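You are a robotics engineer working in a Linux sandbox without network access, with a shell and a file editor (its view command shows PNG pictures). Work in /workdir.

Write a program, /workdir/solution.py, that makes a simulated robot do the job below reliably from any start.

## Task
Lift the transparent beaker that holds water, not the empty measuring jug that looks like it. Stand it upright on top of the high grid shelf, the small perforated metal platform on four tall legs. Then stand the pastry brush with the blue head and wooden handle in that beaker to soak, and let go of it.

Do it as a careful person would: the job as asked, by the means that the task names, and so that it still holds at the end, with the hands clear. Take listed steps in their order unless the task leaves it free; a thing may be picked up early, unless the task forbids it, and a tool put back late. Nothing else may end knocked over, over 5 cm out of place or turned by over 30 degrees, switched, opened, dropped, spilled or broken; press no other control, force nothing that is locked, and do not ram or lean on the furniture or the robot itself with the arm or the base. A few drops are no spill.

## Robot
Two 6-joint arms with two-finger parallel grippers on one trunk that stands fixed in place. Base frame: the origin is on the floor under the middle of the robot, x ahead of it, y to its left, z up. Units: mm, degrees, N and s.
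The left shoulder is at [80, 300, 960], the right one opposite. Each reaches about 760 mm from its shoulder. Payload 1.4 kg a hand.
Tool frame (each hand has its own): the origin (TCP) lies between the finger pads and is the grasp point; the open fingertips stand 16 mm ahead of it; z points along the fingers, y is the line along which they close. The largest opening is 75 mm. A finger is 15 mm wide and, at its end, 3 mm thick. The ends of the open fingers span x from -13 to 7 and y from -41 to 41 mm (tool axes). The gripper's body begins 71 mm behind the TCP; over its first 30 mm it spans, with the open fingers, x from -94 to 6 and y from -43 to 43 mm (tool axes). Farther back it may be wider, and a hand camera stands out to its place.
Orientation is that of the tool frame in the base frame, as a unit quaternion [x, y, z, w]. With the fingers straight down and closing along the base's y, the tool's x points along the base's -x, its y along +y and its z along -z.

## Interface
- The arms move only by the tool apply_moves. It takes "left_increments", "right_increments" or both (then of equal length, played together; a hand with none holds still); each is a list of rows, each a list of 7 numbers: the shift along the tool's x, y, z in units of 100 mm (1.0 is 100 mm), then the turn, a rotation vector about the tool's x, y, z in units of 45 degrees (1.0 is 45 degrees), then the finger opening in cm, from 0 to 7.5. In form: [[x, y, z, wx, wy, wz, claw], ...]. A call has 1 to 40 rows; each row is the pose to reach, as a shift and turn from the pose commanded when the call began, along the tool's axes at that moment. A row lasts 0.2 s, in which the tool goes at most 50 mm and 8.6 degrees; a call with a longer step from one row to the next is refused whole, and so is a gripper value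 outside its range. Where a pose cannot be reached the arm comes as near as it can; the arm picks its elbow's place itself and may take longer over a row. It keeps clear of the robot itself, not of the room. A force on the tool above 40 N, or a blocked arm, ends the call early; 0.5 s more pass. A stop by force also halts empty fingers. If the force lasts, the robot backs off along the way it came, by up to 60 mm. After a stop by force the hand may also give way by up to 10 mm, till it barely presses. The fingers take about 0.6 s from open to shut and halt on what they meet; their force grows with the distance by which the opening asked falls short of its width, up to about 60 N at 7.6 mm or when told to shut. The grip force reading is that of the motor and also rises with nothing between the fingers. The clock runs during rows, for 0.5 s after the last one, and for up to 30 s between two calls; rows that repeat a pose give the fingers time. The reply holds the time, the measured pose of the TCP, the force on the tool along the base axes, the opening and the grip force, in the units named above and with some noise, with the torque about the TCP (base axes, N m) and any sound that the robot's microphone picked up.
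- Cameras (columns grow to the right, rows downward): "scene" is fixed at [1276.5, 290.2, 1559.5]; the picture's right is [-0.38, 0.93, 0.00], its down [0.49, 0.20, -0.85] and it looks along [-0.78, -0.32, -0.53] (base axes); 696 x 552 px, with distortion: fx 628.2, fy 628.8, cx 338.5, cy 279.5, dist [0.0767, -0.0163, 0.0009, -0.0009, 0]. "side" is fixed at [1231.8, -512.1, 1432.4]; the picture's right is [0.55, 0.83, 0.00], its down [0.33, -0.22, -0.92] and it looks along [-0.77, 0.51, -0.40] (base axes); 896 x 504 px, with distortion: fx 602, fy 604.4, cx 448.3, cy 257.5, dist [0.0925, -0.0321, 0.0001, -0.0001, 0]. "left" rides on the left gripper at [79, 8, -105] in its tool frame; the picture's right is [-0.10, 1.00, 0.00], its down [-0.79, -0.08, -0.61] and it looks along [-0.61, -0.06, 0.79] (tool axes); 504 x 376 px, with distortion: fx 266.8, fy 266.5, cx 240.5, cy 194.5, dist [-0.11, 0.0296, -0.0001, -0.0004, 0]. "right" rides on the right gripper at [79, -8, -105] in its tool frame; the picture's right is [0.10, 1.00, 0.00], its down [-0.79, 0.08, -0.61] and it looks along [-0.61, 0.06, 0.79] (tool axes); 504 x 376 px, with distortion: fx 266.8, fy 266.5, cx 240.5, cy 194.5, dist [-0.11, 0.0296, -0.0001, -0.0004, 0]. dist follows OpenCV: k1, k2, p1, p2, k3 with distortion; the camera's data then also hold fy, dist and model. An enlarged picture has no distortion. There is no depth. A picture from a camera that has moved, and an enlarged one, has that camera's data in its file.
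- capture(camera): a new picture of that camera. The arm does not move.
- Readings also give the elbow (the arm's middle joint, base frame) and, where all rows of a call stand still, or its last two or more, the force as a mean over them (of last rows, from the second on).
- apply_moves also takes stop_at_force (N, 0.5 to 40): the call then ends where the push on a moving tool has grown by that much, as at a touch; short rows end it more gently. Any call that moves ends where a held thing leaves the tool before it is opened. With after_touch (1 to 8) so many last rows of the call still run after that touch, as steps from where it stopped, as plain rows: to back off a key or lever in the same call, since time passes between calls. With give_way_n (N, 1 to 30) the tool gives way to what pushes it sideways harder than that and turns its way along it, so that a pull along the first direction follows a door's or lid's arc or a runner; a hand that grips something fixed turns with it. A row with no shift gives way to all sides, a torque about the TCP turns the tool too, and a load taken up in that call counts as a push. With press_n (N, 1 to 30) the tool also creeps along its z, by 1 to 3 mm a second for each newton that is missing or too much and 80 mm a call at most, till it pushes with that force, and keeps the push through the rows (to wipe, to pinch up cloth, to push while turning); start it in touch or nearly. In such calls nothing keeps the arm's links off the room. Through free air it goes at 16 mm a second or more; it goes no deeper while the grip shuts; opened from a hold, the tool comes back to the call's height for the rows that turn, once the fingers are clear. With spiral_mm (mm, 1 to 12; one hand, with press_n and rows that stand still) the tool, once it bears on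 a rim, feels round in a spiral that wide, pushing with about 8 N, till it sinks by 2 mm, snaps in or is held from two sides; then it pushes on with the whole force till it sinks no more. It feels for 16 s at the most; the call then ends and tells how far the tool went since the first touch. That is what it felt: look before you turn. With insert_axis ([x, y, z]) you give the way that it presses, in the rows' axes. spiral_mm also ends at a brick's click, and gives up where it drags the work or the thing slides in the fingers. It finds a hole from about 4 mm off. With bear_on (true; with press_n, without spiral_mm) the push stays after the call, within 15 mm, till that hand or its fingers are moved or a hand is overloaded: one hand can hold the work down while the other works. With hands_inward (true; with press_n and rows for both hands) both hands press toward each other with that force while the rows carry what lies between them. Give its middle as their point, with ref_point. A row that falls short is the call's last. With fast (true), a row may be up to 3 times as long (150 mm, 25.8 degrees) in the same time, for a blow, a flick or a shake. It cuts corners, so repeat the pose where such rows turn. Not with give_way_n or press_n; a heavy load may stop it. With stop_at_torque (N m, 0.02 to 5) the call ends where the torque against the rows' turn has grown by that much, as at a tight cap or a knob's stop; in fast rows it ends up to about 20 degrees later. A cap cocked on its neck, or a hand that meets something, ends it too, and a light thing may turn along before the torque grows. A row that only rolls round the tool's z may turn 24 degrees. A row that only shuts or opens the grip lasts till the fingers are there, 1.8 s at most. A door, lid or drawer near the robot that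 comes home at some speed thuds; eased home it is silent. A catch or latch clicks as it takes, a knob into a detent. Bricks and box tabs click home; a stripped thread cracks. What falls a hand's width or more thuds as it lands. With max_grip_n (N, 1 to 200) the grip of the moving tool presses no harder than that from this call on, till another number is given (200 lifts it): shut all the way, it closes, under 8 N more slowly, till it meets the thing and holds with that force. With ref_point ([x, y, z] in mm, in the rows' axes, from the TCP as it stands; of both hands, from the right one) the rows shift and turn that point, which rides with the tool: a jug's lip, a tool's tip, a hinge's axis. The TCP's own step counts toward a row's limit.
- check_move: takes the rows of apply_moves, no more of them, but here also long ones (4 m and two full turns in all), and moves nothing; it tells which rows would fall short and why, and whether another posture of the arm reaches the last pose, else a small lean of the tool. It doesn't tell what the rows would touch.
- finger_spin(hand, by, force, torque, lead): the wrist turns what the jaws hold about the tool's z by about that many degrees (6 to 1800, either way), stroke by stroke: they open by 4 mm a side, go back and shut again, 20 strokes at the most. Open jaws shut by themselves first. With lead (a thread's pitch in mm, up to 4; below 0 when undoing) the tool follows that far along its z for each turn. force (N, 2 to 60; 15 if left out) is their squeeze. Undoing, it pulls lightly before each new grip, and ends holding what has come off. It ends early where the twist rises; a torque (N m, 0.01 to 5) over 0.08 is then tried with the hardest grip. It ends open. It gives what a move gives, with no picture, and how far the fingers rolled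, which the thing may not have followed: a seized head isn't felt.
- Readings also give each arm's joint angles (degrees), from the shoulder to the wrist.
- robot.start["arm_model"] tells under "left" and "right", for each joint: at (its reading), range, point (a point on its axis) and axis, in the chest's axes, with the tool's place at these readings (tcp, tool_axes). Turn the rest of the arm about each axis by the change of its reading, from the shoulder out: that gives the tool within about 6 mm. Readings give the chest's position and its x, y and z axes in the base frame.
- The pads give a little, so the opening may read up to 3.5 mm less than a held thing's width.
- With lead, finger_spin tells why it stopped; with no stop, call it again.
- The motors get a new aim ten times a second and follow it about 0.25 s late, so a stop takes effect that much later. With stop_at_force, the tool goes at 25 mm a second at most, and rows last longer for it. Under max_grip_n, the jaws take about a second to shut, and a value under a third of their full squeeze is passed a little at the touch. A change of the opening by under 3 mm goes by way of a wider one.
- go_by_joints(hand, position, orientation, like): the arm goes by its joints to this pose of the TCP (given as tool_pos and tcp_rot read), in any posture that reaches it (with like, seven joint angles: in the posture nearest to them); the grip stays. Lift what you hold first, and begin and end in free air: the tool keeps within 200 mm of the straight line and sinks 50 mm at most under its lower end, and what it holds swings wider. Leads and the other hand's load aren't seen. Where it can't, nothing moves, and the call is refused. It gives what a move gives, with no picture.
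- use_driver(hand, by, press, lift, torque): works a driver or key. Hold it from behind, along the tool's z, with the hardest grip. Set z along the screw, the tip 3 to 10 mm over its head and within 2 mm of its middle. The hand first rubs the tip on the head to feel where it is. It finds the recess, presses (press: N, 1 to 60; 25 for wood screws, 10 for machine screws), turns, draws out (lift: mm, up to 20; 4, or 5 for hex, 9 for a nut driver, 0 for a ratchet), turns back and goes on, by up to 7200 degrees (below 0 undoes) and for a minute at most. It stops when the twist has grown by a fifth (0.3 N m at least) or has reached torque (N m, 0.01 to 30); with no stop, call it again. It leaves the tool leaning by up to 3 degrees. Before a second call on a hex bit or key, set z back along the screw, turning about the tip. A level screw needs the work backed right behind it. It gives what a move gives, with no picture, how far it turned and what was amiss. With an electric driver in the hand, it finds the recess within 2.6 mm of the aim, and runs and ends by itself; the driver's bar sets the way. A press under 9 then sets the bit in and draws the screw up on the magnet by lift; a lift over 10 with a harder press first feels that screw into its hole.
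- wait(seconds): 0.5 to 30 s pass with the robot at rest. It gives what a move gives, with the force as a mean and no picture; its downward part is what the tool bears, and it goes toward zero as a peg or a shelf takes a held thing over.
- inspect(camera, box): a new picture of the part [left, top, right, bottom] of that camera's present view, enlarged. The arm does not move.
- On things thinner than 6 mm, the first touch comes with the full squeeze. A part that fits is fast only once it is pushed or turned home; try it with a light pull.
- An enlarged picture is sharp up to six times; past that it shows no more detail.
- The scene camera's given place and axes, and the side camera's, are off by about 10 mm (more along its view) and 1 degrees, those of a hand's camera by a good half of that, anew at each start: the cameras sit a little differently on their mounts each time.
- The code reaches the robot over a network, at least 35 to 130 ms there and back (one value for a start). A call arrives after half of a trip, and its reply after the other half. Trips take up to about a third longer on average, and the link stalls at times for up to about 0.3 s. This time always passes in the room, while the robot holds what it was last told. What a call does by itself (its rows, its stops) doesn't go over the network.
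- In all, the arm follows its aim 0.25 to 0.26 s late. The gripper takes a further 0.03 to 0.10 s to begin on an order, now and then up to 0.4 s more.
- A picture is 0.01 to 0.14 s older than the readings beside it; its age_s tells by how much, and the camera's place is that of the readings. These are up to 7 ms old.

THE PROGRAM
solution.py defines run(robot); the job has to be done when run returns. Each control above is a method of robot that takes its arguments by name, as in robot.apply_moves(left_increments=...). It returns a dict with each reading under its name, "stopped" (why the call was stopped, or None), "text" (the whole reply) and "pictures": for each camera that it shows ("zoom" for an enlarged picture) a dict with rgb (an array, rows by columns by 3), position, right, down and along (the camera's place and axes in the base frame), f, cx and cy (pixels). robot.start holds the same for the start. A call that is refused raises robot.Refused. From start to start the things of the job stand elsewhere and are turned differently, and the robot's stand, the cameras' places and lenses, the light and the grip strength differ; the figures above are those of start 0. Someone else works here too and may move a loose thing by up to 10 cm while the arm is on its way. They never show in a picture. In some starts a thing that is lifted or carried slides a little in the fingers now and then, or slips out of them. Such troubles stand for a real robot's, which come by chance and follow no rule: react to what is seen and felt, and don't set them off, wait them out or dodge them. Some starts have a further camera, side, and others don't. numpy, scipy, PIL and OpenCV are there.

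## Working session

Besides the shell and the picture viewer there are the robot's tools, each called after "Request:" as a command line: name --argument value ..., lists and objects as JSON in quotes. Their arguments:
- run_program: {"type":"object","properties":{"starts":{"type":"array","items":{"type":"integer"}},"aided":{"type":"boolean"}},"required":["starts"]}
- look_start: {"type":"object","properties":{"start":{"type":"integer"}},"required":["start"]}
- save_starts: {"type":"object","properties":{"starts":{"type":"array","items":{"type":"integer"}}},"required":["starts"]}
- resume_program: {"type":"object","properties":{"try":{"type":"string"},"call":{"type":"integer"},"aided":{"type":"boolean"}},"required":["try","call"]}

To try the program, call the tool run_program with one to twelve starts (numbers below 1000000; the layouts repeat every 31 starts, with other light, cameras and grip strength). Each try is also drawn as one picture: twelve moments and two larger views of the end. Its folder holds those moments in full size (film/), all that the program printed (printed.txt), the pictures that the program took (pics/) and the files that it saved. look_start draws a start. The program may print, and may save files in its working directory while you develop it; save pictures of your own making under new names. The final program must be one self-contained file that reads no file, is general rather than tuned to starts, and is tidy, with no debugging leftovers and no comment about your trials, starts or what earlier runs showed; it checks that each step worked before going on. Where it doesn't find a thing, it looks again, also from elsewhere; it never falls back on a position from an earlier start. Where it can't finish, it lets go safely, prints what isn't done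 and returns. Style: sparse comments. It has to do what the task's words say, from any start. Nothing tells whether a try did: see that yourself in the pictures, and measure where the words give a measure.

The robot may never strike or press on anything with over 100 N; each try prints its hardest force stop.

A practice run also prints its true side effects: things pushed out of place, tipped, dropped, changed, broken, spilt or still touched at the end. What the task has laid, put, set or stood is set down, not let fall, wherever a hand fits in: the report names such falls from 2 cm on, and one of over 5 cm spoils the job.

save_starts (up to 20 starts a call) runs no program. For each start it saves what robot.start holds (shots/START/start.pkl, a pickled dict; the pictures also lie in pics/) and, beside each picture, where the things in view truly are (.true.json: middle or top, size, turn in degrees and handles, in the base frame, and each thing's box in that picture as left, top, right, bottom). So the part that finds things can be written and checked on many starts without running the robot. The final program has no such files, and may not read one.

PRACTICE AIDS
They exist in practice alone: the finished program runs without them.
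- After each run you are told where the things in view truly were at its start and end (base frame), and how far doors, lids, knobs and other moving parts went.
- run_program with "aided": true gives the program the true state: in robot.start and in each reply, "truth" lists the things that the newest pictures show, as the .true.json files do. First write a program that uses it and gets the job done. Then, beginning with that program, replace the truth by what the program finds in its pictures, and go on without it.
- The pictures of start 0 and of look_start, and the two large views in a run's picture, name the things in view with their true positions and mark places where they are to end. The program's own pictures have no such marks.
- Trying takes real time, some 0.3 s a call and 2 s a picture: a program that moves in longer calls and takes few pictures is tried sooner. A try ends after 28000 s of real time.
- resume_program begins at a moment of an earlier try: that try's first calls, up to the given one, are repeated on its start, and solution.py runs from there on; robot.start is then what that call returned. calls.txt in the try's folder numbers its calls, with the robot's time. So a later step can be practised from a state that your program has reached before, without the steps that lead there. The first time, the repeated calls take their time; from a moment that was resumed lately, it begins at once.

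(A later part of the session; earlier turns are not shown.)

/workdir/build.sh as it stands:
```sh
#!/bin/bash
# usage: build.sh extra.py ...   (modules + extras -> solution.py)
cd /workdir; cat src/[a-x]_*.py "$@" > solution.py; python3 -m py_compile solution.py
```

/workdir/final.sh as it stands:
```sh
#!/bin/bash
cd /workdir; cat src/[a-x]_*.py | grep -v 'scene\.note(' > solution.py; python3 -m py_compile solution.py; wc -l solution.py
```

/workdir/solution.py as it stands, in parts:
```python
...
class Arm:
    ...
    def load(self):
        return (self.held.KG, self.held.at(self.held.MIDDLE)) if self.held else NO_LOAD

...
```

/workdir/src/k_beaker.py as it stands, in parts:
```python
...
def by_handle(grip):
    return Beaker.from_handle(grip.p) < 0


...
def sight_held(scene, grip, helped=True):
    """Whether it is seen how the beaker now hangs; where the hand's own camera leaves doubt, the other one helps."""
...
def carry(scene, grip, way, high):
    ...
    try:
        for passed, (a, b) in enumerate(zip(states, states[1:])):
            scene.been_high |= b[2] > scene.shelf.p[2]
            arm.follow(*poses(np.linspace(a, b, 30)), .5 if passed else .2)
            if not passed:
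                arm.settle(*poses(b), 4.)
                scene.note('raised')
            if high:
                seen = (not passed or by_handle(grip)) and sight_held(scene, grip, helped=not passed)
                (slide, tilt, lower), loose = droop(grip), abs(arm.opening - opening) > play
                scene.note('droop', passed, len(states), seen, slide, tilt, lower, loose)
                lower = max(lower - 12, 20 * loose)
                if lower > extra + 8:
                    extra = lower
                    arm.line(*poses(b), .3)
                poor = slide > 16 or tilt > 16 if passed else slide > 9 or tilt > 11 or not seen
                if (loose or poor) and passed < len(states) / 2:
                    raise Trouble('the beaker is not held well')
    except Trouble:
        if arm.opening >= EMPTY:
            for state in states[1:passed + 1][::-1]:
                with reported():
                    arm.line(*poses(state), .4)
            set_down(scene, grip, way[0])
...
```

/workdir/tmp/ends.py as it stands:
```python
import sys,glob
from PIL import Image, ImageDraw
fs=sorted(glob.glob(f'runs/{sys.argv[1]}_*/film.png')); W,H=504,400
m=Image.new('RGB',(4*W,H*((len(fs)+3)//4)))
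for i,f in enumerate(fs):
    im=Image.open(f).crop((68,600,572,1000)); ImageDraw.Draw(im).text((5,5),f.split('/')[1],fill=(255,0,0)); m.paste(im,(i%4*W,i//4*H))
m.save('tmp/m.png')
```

Request:
run_program --starts '[403,408,411,414,415,416,418,422,425,427]'

```text
start 403: the program ran to its end; ended at 684 s after 330 calls; force stops 0; side effects: none; picture: runs/059_start403/film.png
truly, at the start (base frame, mm): transparent beaker middle [770.0, -71.0, 928.0], turned -4.0 degrees; high grid shelf top [631.0, -252.0, 1041.0], turned 0.0 degrees; pastry brush middle [568.0, -30.0, 866.0], turned -98.0 degrees; beaker top [783.0, -72.0, 877.0], turned -4.0 degrees; measuring cup middle [757.0, 296.0, 877.0], turned 0.0 degrees; wax paper box lid middle [772.0, 520.0, 919.0], turned to 18.6 degrees (shut 0.0, open 130.0); wax paper box middle [769.0, 532.0, 886.0], turned 18.0 degrees; wax paper roll middle [768.0, 534.0, 883.0], turned 18.0 degrees
truly, at the end (base frame, mm): transparent beaker middle [622.0, -252.0, 1096.0], turned 6.0 degrees; high grid shelf top [631.0, -252.0, 1041.0], turned 0.0 degrees; pastry brush middle [596.0, -250.0, 1136.0], turned -1.0 degrees; beaker top [635.0, -250.0, 1045.0], turned 6.0 degrees; measuring cup middle [757.0, 296.0, 877.0], turned 0.0 degrees
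truly, parts that move: wax paper box lid turns from 0 (shut) to 130 (open) degrees: 18.6 at the start, 18.6 to 18.6 on the way, 18.6 at the end
Done: the brush soaks in the beaker on the shelf.

start 408: the program ran to its end; ended at 1304 s after 636 calls; force stops 0; side effects: spilled 36 ml or g; something was spilt; picture: runs/059_start408/film.png
truly, at the start (base frame, mm): transparent beaker middle [696.0, -80.0, 928.0], turned 47.0 degrees; high grid shelf top [581.0, -252.0, 1041.0], turned 0.0 degrees; pastry brush middle [547.0, 101.0, 866.0], turned 83.0 degrees; beaker top [705.0, -70.0, 877.0], turned 47.0 degrees; measuring cup middle [707.0, 296.0, 877.0], turned 0.0 degrees; wax paper box lid middle [722.0, 520.0, 919.0], turned to 18.6 degrees (shut 0.0, open 130.0); wax paper box middle [719.0, 532.0, 886.0], turned 18.0 degrees; wax paper roll middle [718.0, 534.0, 883.0], turned 18.0 degrees; measuring cup middle [771.0, 108.0, 875.0], turned 63.0 degrees; measuring cup middle [778.0, 113.0, 882.0], turned 63.0 degrees
truly, at the end (base frame, mm): transparent beaker middle [572.0, -249.0, 1096.0], turned 6.0 degrees; high grid shelf top [581.0, -252.0, 1041.0], turned 0.0 degrees; pastry brush middle [559.0, -280.0, 1139.0], turned 39.0 degrees; beaker top [585.0, -248.0, 1045.0], turned 6.0 degrees; measuring cup middle [707.0, 296.0, 877.0], turned 0.0 degrees
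truly, parts that move: wax paper box lid turns from 0 (shut) to 130 (open) degrees: 18.6 at the start, 18.6 to 18.6 on the way, 18.6 at the end
the beaker is not held well
the right arm was stopped: stopped in row 11 (right hand): the held thing left the tool; the commanded pose is now the measured one
the beaker is not held well
Done: the brush soaks in the beaker on the shelf.

start 411: the program ran to its end; ended at 1493 s after 765 calls; force stops 0; side effects: none; picture: runs/059_start411/film.png
truly, at the start (base frame, mm): transparent beaker middle [733.0, -25.0, 928.0], turned 173.0 degrees; high grid shelf top [631.0, -202.0, 1041.0], turned 0.0 degrees; pastry brush middle [592.0, 96.0, 866.0], turned -86.0 degrees; beaker top [720.0, -23.0, 877.0], turned 173.0 degrees; measuring cup middle [757.0, 346.0, 877.0], turned 0.0 degrees
truly, at the end (base frame, mm): transparent beaker middle [616.0, -204.0, 1096.0], turned 10.0 degrees; high grid shelf top [631.0, -202.0, 1041.0], turned 0.0 degrees; pastry brush middle [591.0, -205.0, 1136.0], turned 2.0 degrees; beaker top [629.0, -202.0, 1045.0], turned 10.0 degrees; measuring cup middle [757.0, 346.0, 877.0], turned 0.0 degrees
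truly, parts that move: wax paper box lid turns from 0 (shut) to 130 (open) degrees: 18.6 at the start, 18.6 to 18.6 on the way, 18.6 at the end
the left arm was stopped: stopped in row 25 (left hand): the held thing left the tool; the commanded pose is now the measured one
Done: the brush soaks in the beaker on the shelf.

start 414: the program ran to its end; ended at 913 s after 440 calls; force stops 0; side effects: none; picture: runs/059_start414/film.png
truly, at the start (base frame, mm): transparent beaker middle [691.0, -33.0, 928.0], turned -25.0 degrees; high grid shelf top [581.0, -202.0, 1041.0], turned 0.0 degrees; pastry brush middle [591.0, 183.0, 866.0], turned -171.0 degrees; beaker top [703.0, -39.0, 877.0], turned -25.0 degrees; measuring cup middle [707.0, 346.0, 877.0], turned 0.0 degrees; measuring cup middle [771.0, 158.0, 875.0], turned 63.0 degrees; measuring cup middle [778.0, 163.0, 882.0], turned 63.0 degrees; wax paper box lid middle [722.0, 570.0, 919.0], turned to 18.6 degrees (shut 0.0, open 130.0); wax paper box middle [719.0, 582.0, 886.0], turned 18.0 degrees
truly, at the end (base frame, mm): transparent beaker middle [571.0, -198.0, 1096.0], turned 6.0 degrees; high grid shelf top [581.0, -202.0, 1041.0], turned 0.0 degrees; pastry brush middle [547.0, -184.0, 1143.0], turned -16.0 degrees; beaker top [584.0, -197.0, 1045.0], turned 6.0 degrees; measuring cup middle [707.0, 346.0, 877.0], turned 0.0 degrees
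truly, parts that move: wax paper box lid turns from 0 (shut) to 130 (open) degrees: 18.6 at the start, 18.6 to 18.6 on the way, 18.6 at the end
the left arm was stopped: stopped in row 14 (left hand): the held thing left the tool; the commanded pose is now the measured one
Done: the brush soaks in the beaker on the shelf.

start 415: the program ran to its end; ended at 1411 s after 657 calls; force stops 0; side effects: beaker tipped; spilled 105 ml or g; something was spilt; picture: runs/059_start415/film.png
truly, at the start (base frame, mm): transparent beaker middle [687.0, 45.0, 928.0], turned 0.0 degrees; high grid shelf top [581.0, -152.0, 1041.0], turned 0.0 degrees; pastry brush middle [617.0, 230.0, 866.0], turned 75.0 degrees; beaker top [700.0, 45.0, 877.0], turned 0.0 degrees; measuring cup middle [707.0, 396.0, 877.0], turned 0.0 degrees; measuring cup middle [771.0, 208.0, 875.0], turned 63.0 degrees; measuring cup middle [778.0, 213.0, 882.0], turned 63.0 degrees
truly, at the end (base frame, mm): transparent beaker middle [573.0, 140.0, 910.0], turned -77.0 degrees; high grid shelf top [581.0, -152.0, 1041.0], turned 0.0 degrees; pastry brush middle [617.0, 230.0, 866.0], turned 75.0 degrees; measuring cup middle [707.0, 396.0, 877.0], turned 0.0 degrees
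truly, parts that move: wax paper box lid turns from 0 (shut) to 130 (open) degrees: 18.6 at the start, 18.6 to 18.6 on the way, 18.6 at the end
the beaker is not held well
the beaker is not held well
the beaker is not held well
the right arm was stopped: stopped in row 11 (right hand): the held thing left the tool; the commanded pose is now the measured one
Not done: standing the beaker on the shelf and standing the brush in the beaker, because the beaker of water was not found.

start 416: the program ran to its end; ended at 745 s after 349 calls; force stops 0; side effects: none; picture: runs/059_start416/film.png
truly, at the start (base frame, mm): transparent beaker middle [687.0, -5.0, 928.0], turned 0.0 degrees; high grid shelf top [581.0, -202.0, 1041.0], turned 0.0 degrees; pastry brush middle [579.0, 176.0, 866.0], turned -79.0 degrees; beaker top [700.0, -5.0, 877.0], turned 0.0 degrees; measuring cup middle [707.0, 346.0, 877.0], turned 0.0 degrees; measuring cup middle [771.0, 158.0, 875.0], turned 63.0 degrees; measuring cup middle [778.0, 163.0, 882.0], turned 63.0 degrees; wax paper box lid middle [722.0, 570.0, 919.0], turned to 18.6 degrees (shut 0.0, open 130.0); wax paper box middle [719.0, 582.0, 886.0], turned 18.0 degrees
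truly, at the end (base frame, mm): transparent beaker middle [566.0, -204.0, 1096.0], turned 10.0 degrees; high grid shelf top [581.0, -202.0, 1041.0], turned 0.0 degrees; pastry brush middle [550.0, -176.0, 1135.0], turned -44.0 degrees; beaker top [579.0, -201.0, 1045.0], turned 10.0 degrees; measuring cup middle [707.0, 346.0, 877.0], turned 0.0 degrees
truly, parts that move: wax paper box lid turns from 0 (shut) to 130 (open) degrees: 18.6 at the start, 18.6 to 18.6 on the way, 18.6 at the end
the brush is no longer where it was seen
Done: the brush soaks in the beaker on the shelf.

start 418: the program ran to its end; ended at 838 s after 409 calls; force stops 0; side effects: none; picture: runs/059_start418/film.png
truly, at the start (base frame, mm): transparent beaker middle [700.0, -13.0, 928.0], turned -24.0 degrees; high grid shelf top [581.0, -202.0, 1041.0], turned 0.0 degrees; pastry brush middle [527.0, 50.0, 866.0], turned 98.0 degrees; measuring cup middle [707.0, 346.0, 877.0], turned 0.0 degrees; measuring cup middle [771.0, 158.0, 875.0], turned 63.0 degrees; measuring cup middle [778.0, 163.0, 882.0], turned 63.0 degrees; wax paper box lid middle [722.0, 570.0, 919.0], turned to 18.6 degrees (shut 0.0, open 130.0); wax paper box middle [719.0, 582.0, 886.0], turned 18.0 degrees
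truly, at the end (base frame, mm): transparent beaker middle [574.0, -200.0, 1096.0], turned 0.0 degrees; high grid shelf top [581.0, -202.0, 1041.0], turned 0.0 degrees; pastry brush middle [550.0, -189.0, 1143.0], turned -16.0 degrees; beaker top [587.0, -200.0, 1045.0], turned 0.0 degrees; measuring cup middle [707.0, 346.0, 877.0], turned 0.0 degrees
truly, parts that move: wax paper box lid turns from 0 (shut) to 130 (open) degrees: 18.6 at the start, 18.6 to 18.6 on the way, 18.6 at the end
the brush is no longer where it was seen
Done: the brush soaks in the beaker on the shelf.

start 422: the program ran to its end; ended at 696 s after 347 calls; force stops 0; side effects: beaker tipped; spilled 149 ml or g; beaker was dropped, not set down; something was spilt; picture: runs/059_start422/film.png
truly, at the start (base frame, mm): transparent beaker middle [696.0, -91.0, 928.0], turned 1.0 degrees; high grid shelf top [581.0, -252.0, 1041.0], turned 0.0 degrees; pastry brush middle [565.0, 90.0, 866.0], turned -14.0 degrees; measuring cup middle [707.0, 296.0, 877.0], turned 0.0 degrees; wax paper box lid middle [722.0, 520.0, 919.0], turned to 18.6 degrees (shut 0.0, open 130.0); wax paper box middle [719.0, 532.0, 886.0], turned 18.0 degrees; wax paper roll middle [718.0, 534.0, 883.0], turned 18.0 degrees; measuring cup middle [771.0, 108.0, 875.0], turned 63.0 degrees; measuring cup middle [778.0, 113.0, 882.0], turned 63.0 degrees
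truly, at the end (base frame, mm): transparent beaker middle [-572.0, -910.0, 44.0], turned -8.0 degrees; high grid shelf top [581.0, -252.0, 1041.0], turned 0.0 degrees; pastry brush middle [565.0, 90.0, 866.0], turned -14.0 degrees; measuring cup middle [707.0, 296.0, 877.0], turned 0.0 degrees
truly, parts that move: wax paper box lid turns from 0 (shut) to 130 (open) degrees: 18.6 at the start, 18.6 to 18.6 on the way, 18.6 at the end
the right arm was stopped: stopped in row 11 (right hand): the held thing left the tool; the commanded pose is now the measured one
Not done: standing the beaker on the shelf and standing the brush in the beaker, because the beaker of water was not found.

start 425: the program ran to its end; ended at 1056 s after 467 calls; force stops 0; side effects: pastry brush on the floor; picture: runs/059_start425/film.png
truly, at the start (base frame, mm): transparent beaker middle [737.0, -5.0, 928.0], turned 0.0 degrees; high grid shelf top [631.0, -202.0, 1041.0], turned 0.0 degrees; pastry brush middle [580.0, 77.0, 866.0], turned 78.0 degrees; beaker top [750.0, -5.0, 877.0], turned 0.0 degrees; measuring cup middle [757.0, 346.0, 877.0], turned 0.0 degrees; measuring cup middle [821.0, 158.0, 875.0], turned 63.0 degrees; measuring cup middle [828.0, 163.0, 882.0], turned 63.0 degrees
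truly, at the end (base frame, mm): transparent beaker middle [617.0, -202.0, 1096.0], turned 8.0 degrees; high grid shelf top [631.0, -202.0, 1041.0], turned 0.0 degrees; pastry brush middle [301.0, -269.0, 15.0], turned -123.0 degrees; beaker top [630.0, -200.0, 1045.0], turned 8.0 degrees; measuring cup middle [757.0, 346.0, 877.0], turned 0.0 degrees
truly, parts that move: wax paper box lid turns from 0 (shut) to 130 (open) degrees: 18.6 at the start, 18.6 to 18.6 on the way, 18.6 at the end
the right arm was stopped: stopped in row 1 (left hand): the held thing left the tool; the commanded pose is now the measured one
Not done: standing the brush in the beaker, because the brush was not found.

start 427: the program ran to its end; ended at 940 s after 448 calls; force stops 0; side effects: none; picture: runs/059_start427/film.png
truly, at the start (base frame, mm): transparent beaker middle [721.0, -37.0, 928.0], turned 1.0 degrees; high grid shelf top [581.0, -202.0, 1041.0], turned 0.0 degrees; pastry brush middle [595.0, 32.0, 866.0], turned 91.0 degrees; beaker top [734.0, -37.0, 877.0], turned 1.0 degrees; measuring cup middle [707.0, 346.0, 877.0], turned 0.0 degrees; measuring cup middle [771.0, 158.0, 875.0], turned 63.0 degrees; measuring cup middle [778.0, 163.0, 882.0], turned 63.0 degrees; wax paper box lid middle [722.0, 570.0, 919.0], turned to 18.6 degrees (shut 0.0, open 130.0); wax paper box middle [719.0, 582.0, 886.0], turned 18.0 degrees
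truly, at the end (base frame, mm): transparent beaker middle [569.0, -200.0, 1096.0], turned 11.0 degrees; high grid shelf top [581.0, -202.0, 1041.0], turned 0.0 degrees; pastry brush middle [550.0, -172.0, 1138.0], turned -26.0 degrees; beaker top [582.0, -198.0, 1045.0], turned 11.0 degrees; measuring cup middle [707.0, 346.0, 877.0], turned 0.0 degrees
truly, parts that move: wax paper box lid turns from 0 (shut) to 130 (open) degrees: 18.6 at the start, 18.6 to 18.6 on the way, 18.6 at the end
the beaker is not held well
Done: the brush soaks in the beaker on the shelf.
```

```bash
cd /workdir && python tmp/ends.py 059
```

```text
(no output)
```

View /workdir/tmp/m.png

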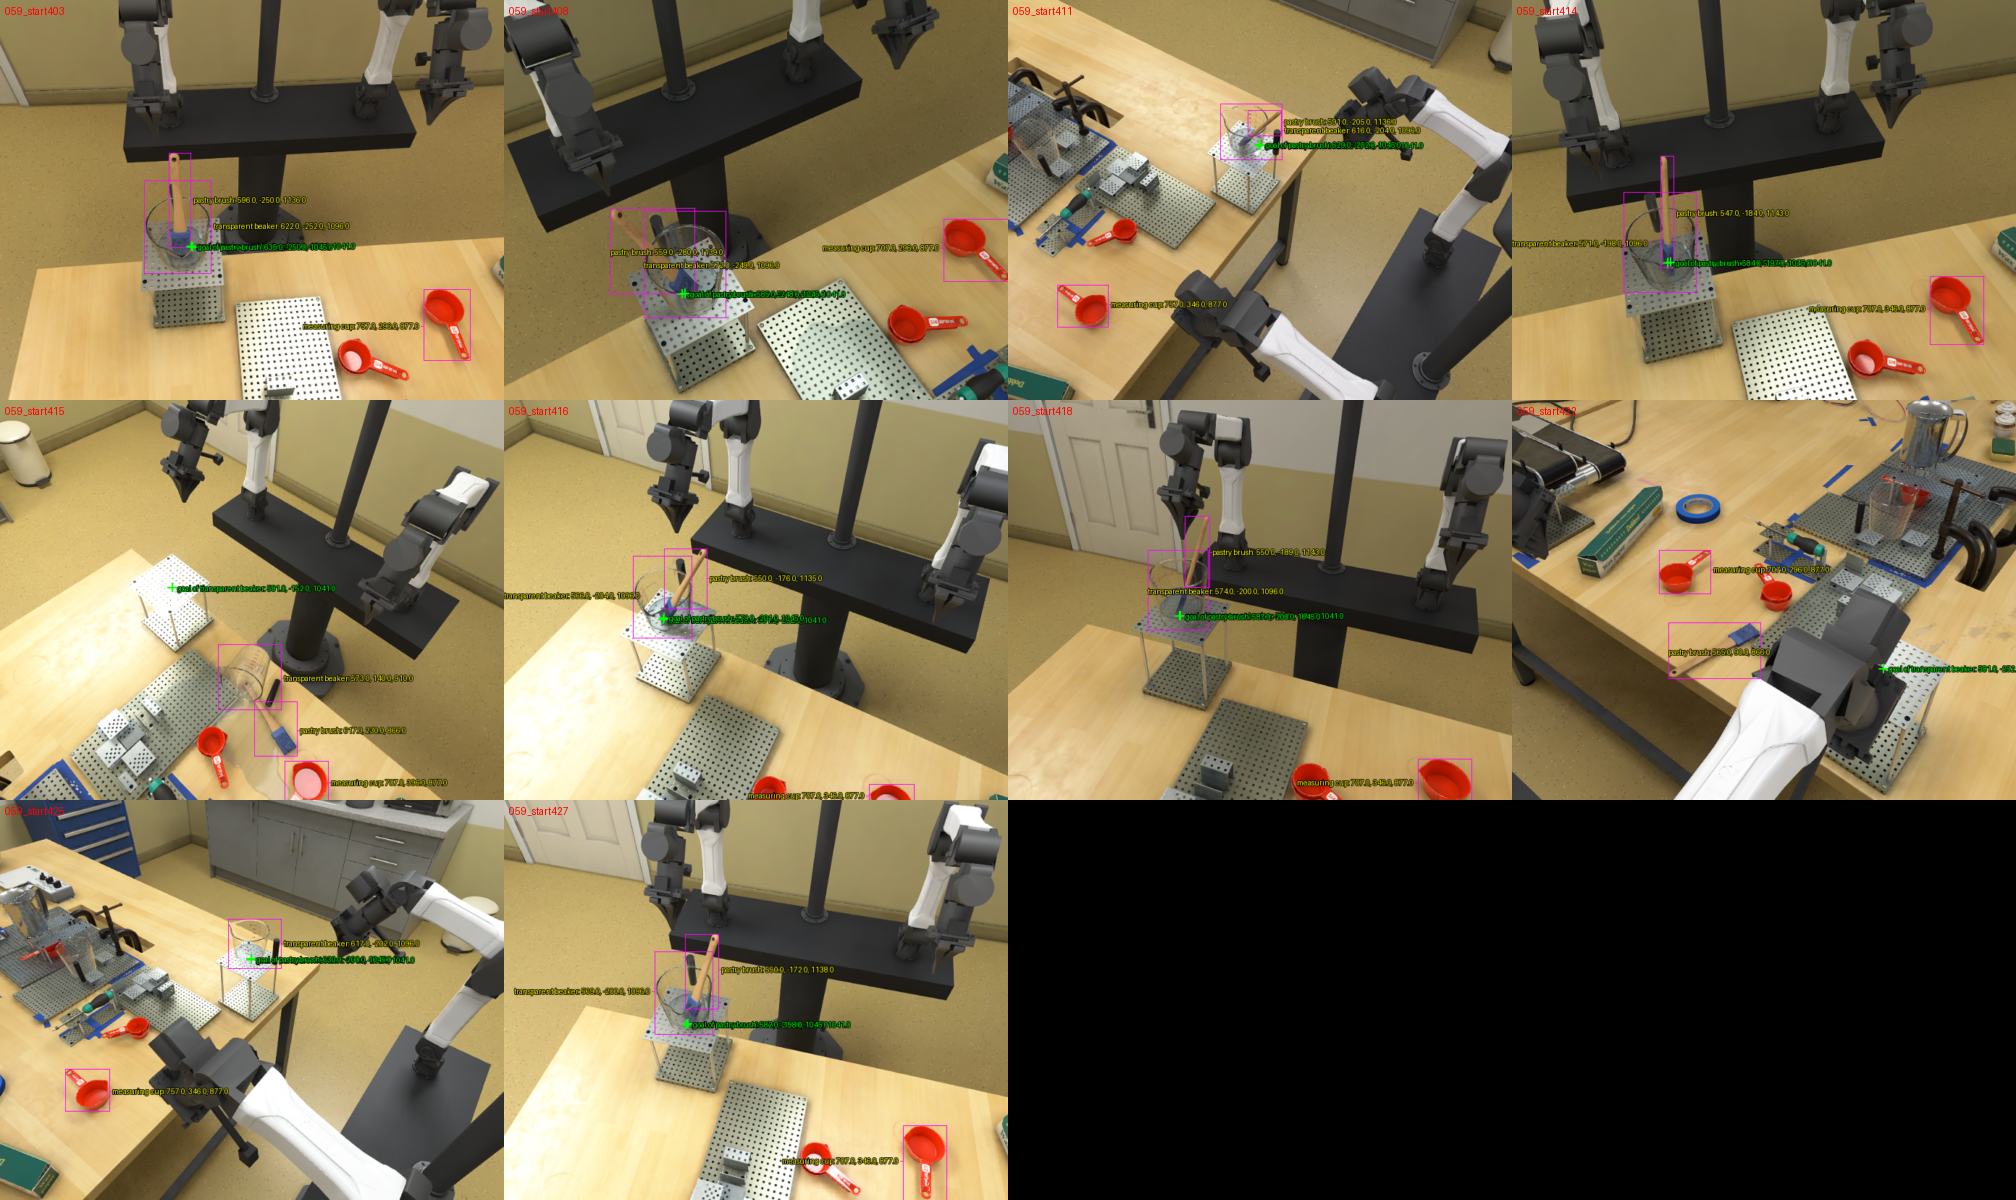

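```bash
cd /workdir && cp tmp/final_1500.py solution.py && python - <<'E'
import glob,json,numpy as np
for n in (408,415,422):
    d=f'runs/059_start{n}/'
    caps=[l.split()[:2] for l in open(d+'calls.txt') if 'capture' in l]
    fs=[f for f in sorted(glob.glob(d+'pics/*.json')) if not f.split('/')[-1].startswith('000') and 'true' not in f]
    out=[]
    for c,f in zip(caps,fs):
        j=json.load(open(f)); p=j.get('position')
        out.append(f"{f.split('/')[-1][:5]}@{float(c[1]):.0f}s z{p[2]:.0f}")
    print(n,len(caps),len(fs),' | '.join(out[8:58]))
E
python -c "
from PIL import Image
import glob
fs=sorted(glob.glob('runs/059_start422/pics/*_right.png'))[5:17]
print([f[-13:-10] for f in fs])
W=Image.new('RGB',(1344,750))
for k,f in enumerate(fs):
    im=Image.open(f).convert('RGB'); im.thumbnail((336,250)); W.paste(im,(k%4*336,k//4*250))
W.save('tmp/m.png')
"
```

```text
408 54 54 107_l@179s z1143 | 122_r@210s z940 | 131_r@222s z935 | 153_r@250s z947 | 174_r@288s z1128 | 188_l@310s z1077 | 208_r@341s z921 | 217_r@353s z912 | 236_r@377s z945 | 240_r@383s z963 | 297_r@522s z1067 | 309_l@545s z1094 | 323_r@570s z922 | 331_r@581s z911 | 344_r@596s z943 | 348_r@603s z1004 | 355_r@615s z1003 | 361_l@628s z1133 | 401_r@722s z1083 | 413_l@746s z1114 | 429_r@775s z921 | 445_r@794s z912 | 454_r@806s z946 | 458_r@812s z996 | 462_r@819s z1048 | 466_r@826s z1097 | 470_r@833s z1116 | 474_r@839s z1135 | 478_r@844s z1143 | 483_r@850s z1140 | 487_r@856s z1137 | 491_r@860s z1134 | 515_r@912s z1231 | 530_l@944s z1252 | 540_r@971s z1119 | 548_l@989s z1024 | 559_r@1012s z1060 | 570_l@1043s z980 | 577_l@1050s z935 | 592_r@1079s z1028 | 610_r@1115s z1036 | 616_r@1122s z1039 | 640_l@1174s z1218 | 648_l@1196s z1215 | 678_l@1268s z1261 | 689_r@1294s z1199
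415 51 51 112_r@192s z926 | 130_r@212s z917 | 154_r@243s z951 | 161_r@258s z964 | 222_r@404s z1062 | 237_l@432s z1052 | 255_r@464s z926 | 264_r@477s z915 | 274_r@492s z948 | 278_r@498s z997 | 289_r@529s z1026 | 349_r@695s z1051 | 362_l@723s z1155 | 378_r@755s z926 | 386_r@768s z915 | 409_r@795s z947 | 413_r@801s z965 | 459_r@912s z1066 | 477_l@943s z1050 | 493_r@973s z924 | 509_r@992s z915 | 519_r@1006s z947 | 524_r@1012s z994 | 536_r@1037s z1082 | 544_l@1054s z1033 | 553_r@1073s z1164 | 561_l@1092s z1073 | 569_r@1110s z1051 | 582_l@1138s z1060 | 592_r@1160s z1071 | 598_l@1174s z1072 | 607_r@1193s z1043 | 615_r@1212s z1050 | 619_r@1220s z1192 | 629_l@1242s z1079 | 642_r@1266s z1094 | 652_l@1285s z1064 | 660_r@1303s z1052 | 669_l@1319s z1064 | 679_r@1339s z1129 | 697_l@1370s z1060 | 708_r@1390s z1064 | 714_l@1405s z1067
422 34 34 114_l@183s z1081 | 125_r@207s z918 | 134_r@218s z908 | 147_r@234s z944 | 151_r@240s z997 | 156_r@247s z1051 | 169_r@268s z1056 | 178_l@286s z1053 | 187_r@306s z1070 | 201_l@330s z1039 | 212_r@350s z1086 | 223_r@372s z1059 | 240_r@401s z1058 | 255_l@433s z1070 | 270_r@464s z1067 | 279_l@480s z1060 | 285_l@492s z1087 | 289_l@498s z1103 | 300_r@514s z1083 | 315_l@541s z1067 | 330_r@568s z1091 | 343_l@594s z1057 | 353_r@615s z1081 | 364_r@635s z1078 | 375_r@657s z1029 | 387_l@684s z1036
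['100', '125', '134', '147', '151', '156', '169', '187', '212', '223', '240', '270']
```

View /workdir/tmp/m.png

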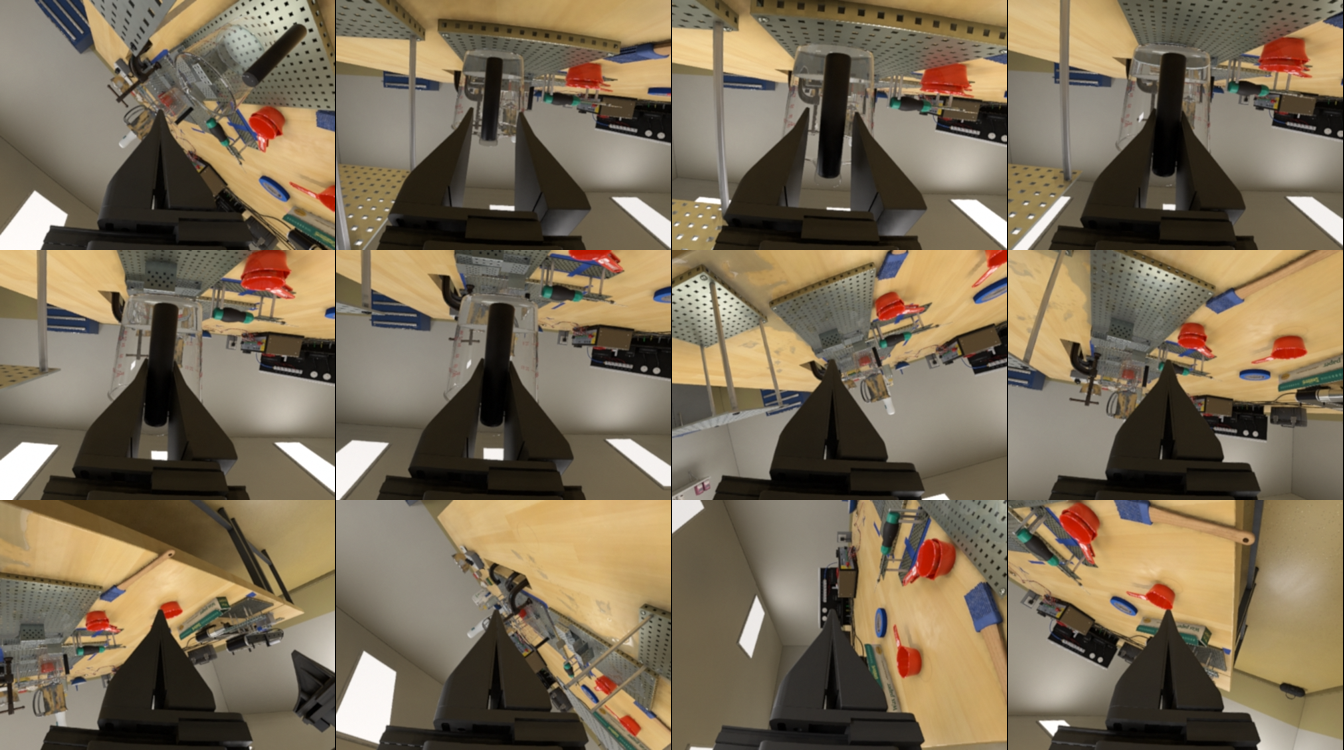

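```bash
cd /workdir && python - <<'E'
f='src/k_beaker.py'; s=open(f).read()
a="seen = (not passed or by_handle(grip)) and sight_held(scene, grip, helped=not passed)"
b="poor = slide > 16 or tilt > 16 if passed else slide > 9 or tilt > 11 or not seen"
assert a in s and b in s
s=s.replace(a,"""over_shelf = by_handle(grip) and b[2] > scene.shelf.p[2]
                seen = (over_shelf or not passed) and sight_held(scene, grip, helped=not passed)""")
s=s.replace(b,"poor = not passed and (slide > 9 or tilt > 11 or not seen)")
open(f,'w').write(s)
E
./build.sh; timeout 30 python tmp/pl5.py 6; ./final.sh; python tmp/unused.py; python -m py_compile solution.py && cp solution.py tmp/final_1810.py
```

```text
6  okvv {'first': 12, 'look': 12, 'move': 47, 'refind': 87} 2s
1942 solution.py
```

Request:
run_program --starts '[434]'

```text
start 434: the program ran to its end; ended at 895 s after 425 calls; force stops 0; side effects: none; picture: runs/060_start434/film.png
truly, at the start (base frame, mm): transparent beaker middle [770.0, -71.0, 928.0], turned -4.0 degrees; high grid shelf top [631.0, -252.0, 1041.0], turned 0.0 degrees; pastry brush middle [568.0, -30.0, 866.0], turned -98.0 degrees; beaker top [783.0, -72.0, 877.0], turned -4.0 degrees; wax paper box lid middle [772.0, 520.0, 919.0], turned to 18.6 degrees (shut 0.0, open 130.0); wax paper box middle [769.0, 532.0, 886.0], turned 18.0 degrees; wax paper roll middle [768.0, 534.0, 883.0], turned 18.0 degrees
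truly, at the end (base frame, mm): transparent beaker middle [619.0, -252.0, 1096.0], turned 5.0 degrees; high grid shelf top [631.0, -252.0, 1041.0], turned 0.0 degrees; pastry brush middle [594.0, -254.0, 1136.0], turned 14.0 degrees; beaker top [632.0, -251.0, 1045.0], turned 5.0 degrees; measuring cup middle [757.0, 296.0, 877.0], turned 0.0 degrees
truly, parts that move: wax paper box lid turns from 0 (shut) to 130 (open) degrees: 18.6 at the start, 18.6 to 18.6 on the way, 18.6 at the end
the brush is no longer where it was seen
Done: the brush soaks in the beaker on the shelf.
```

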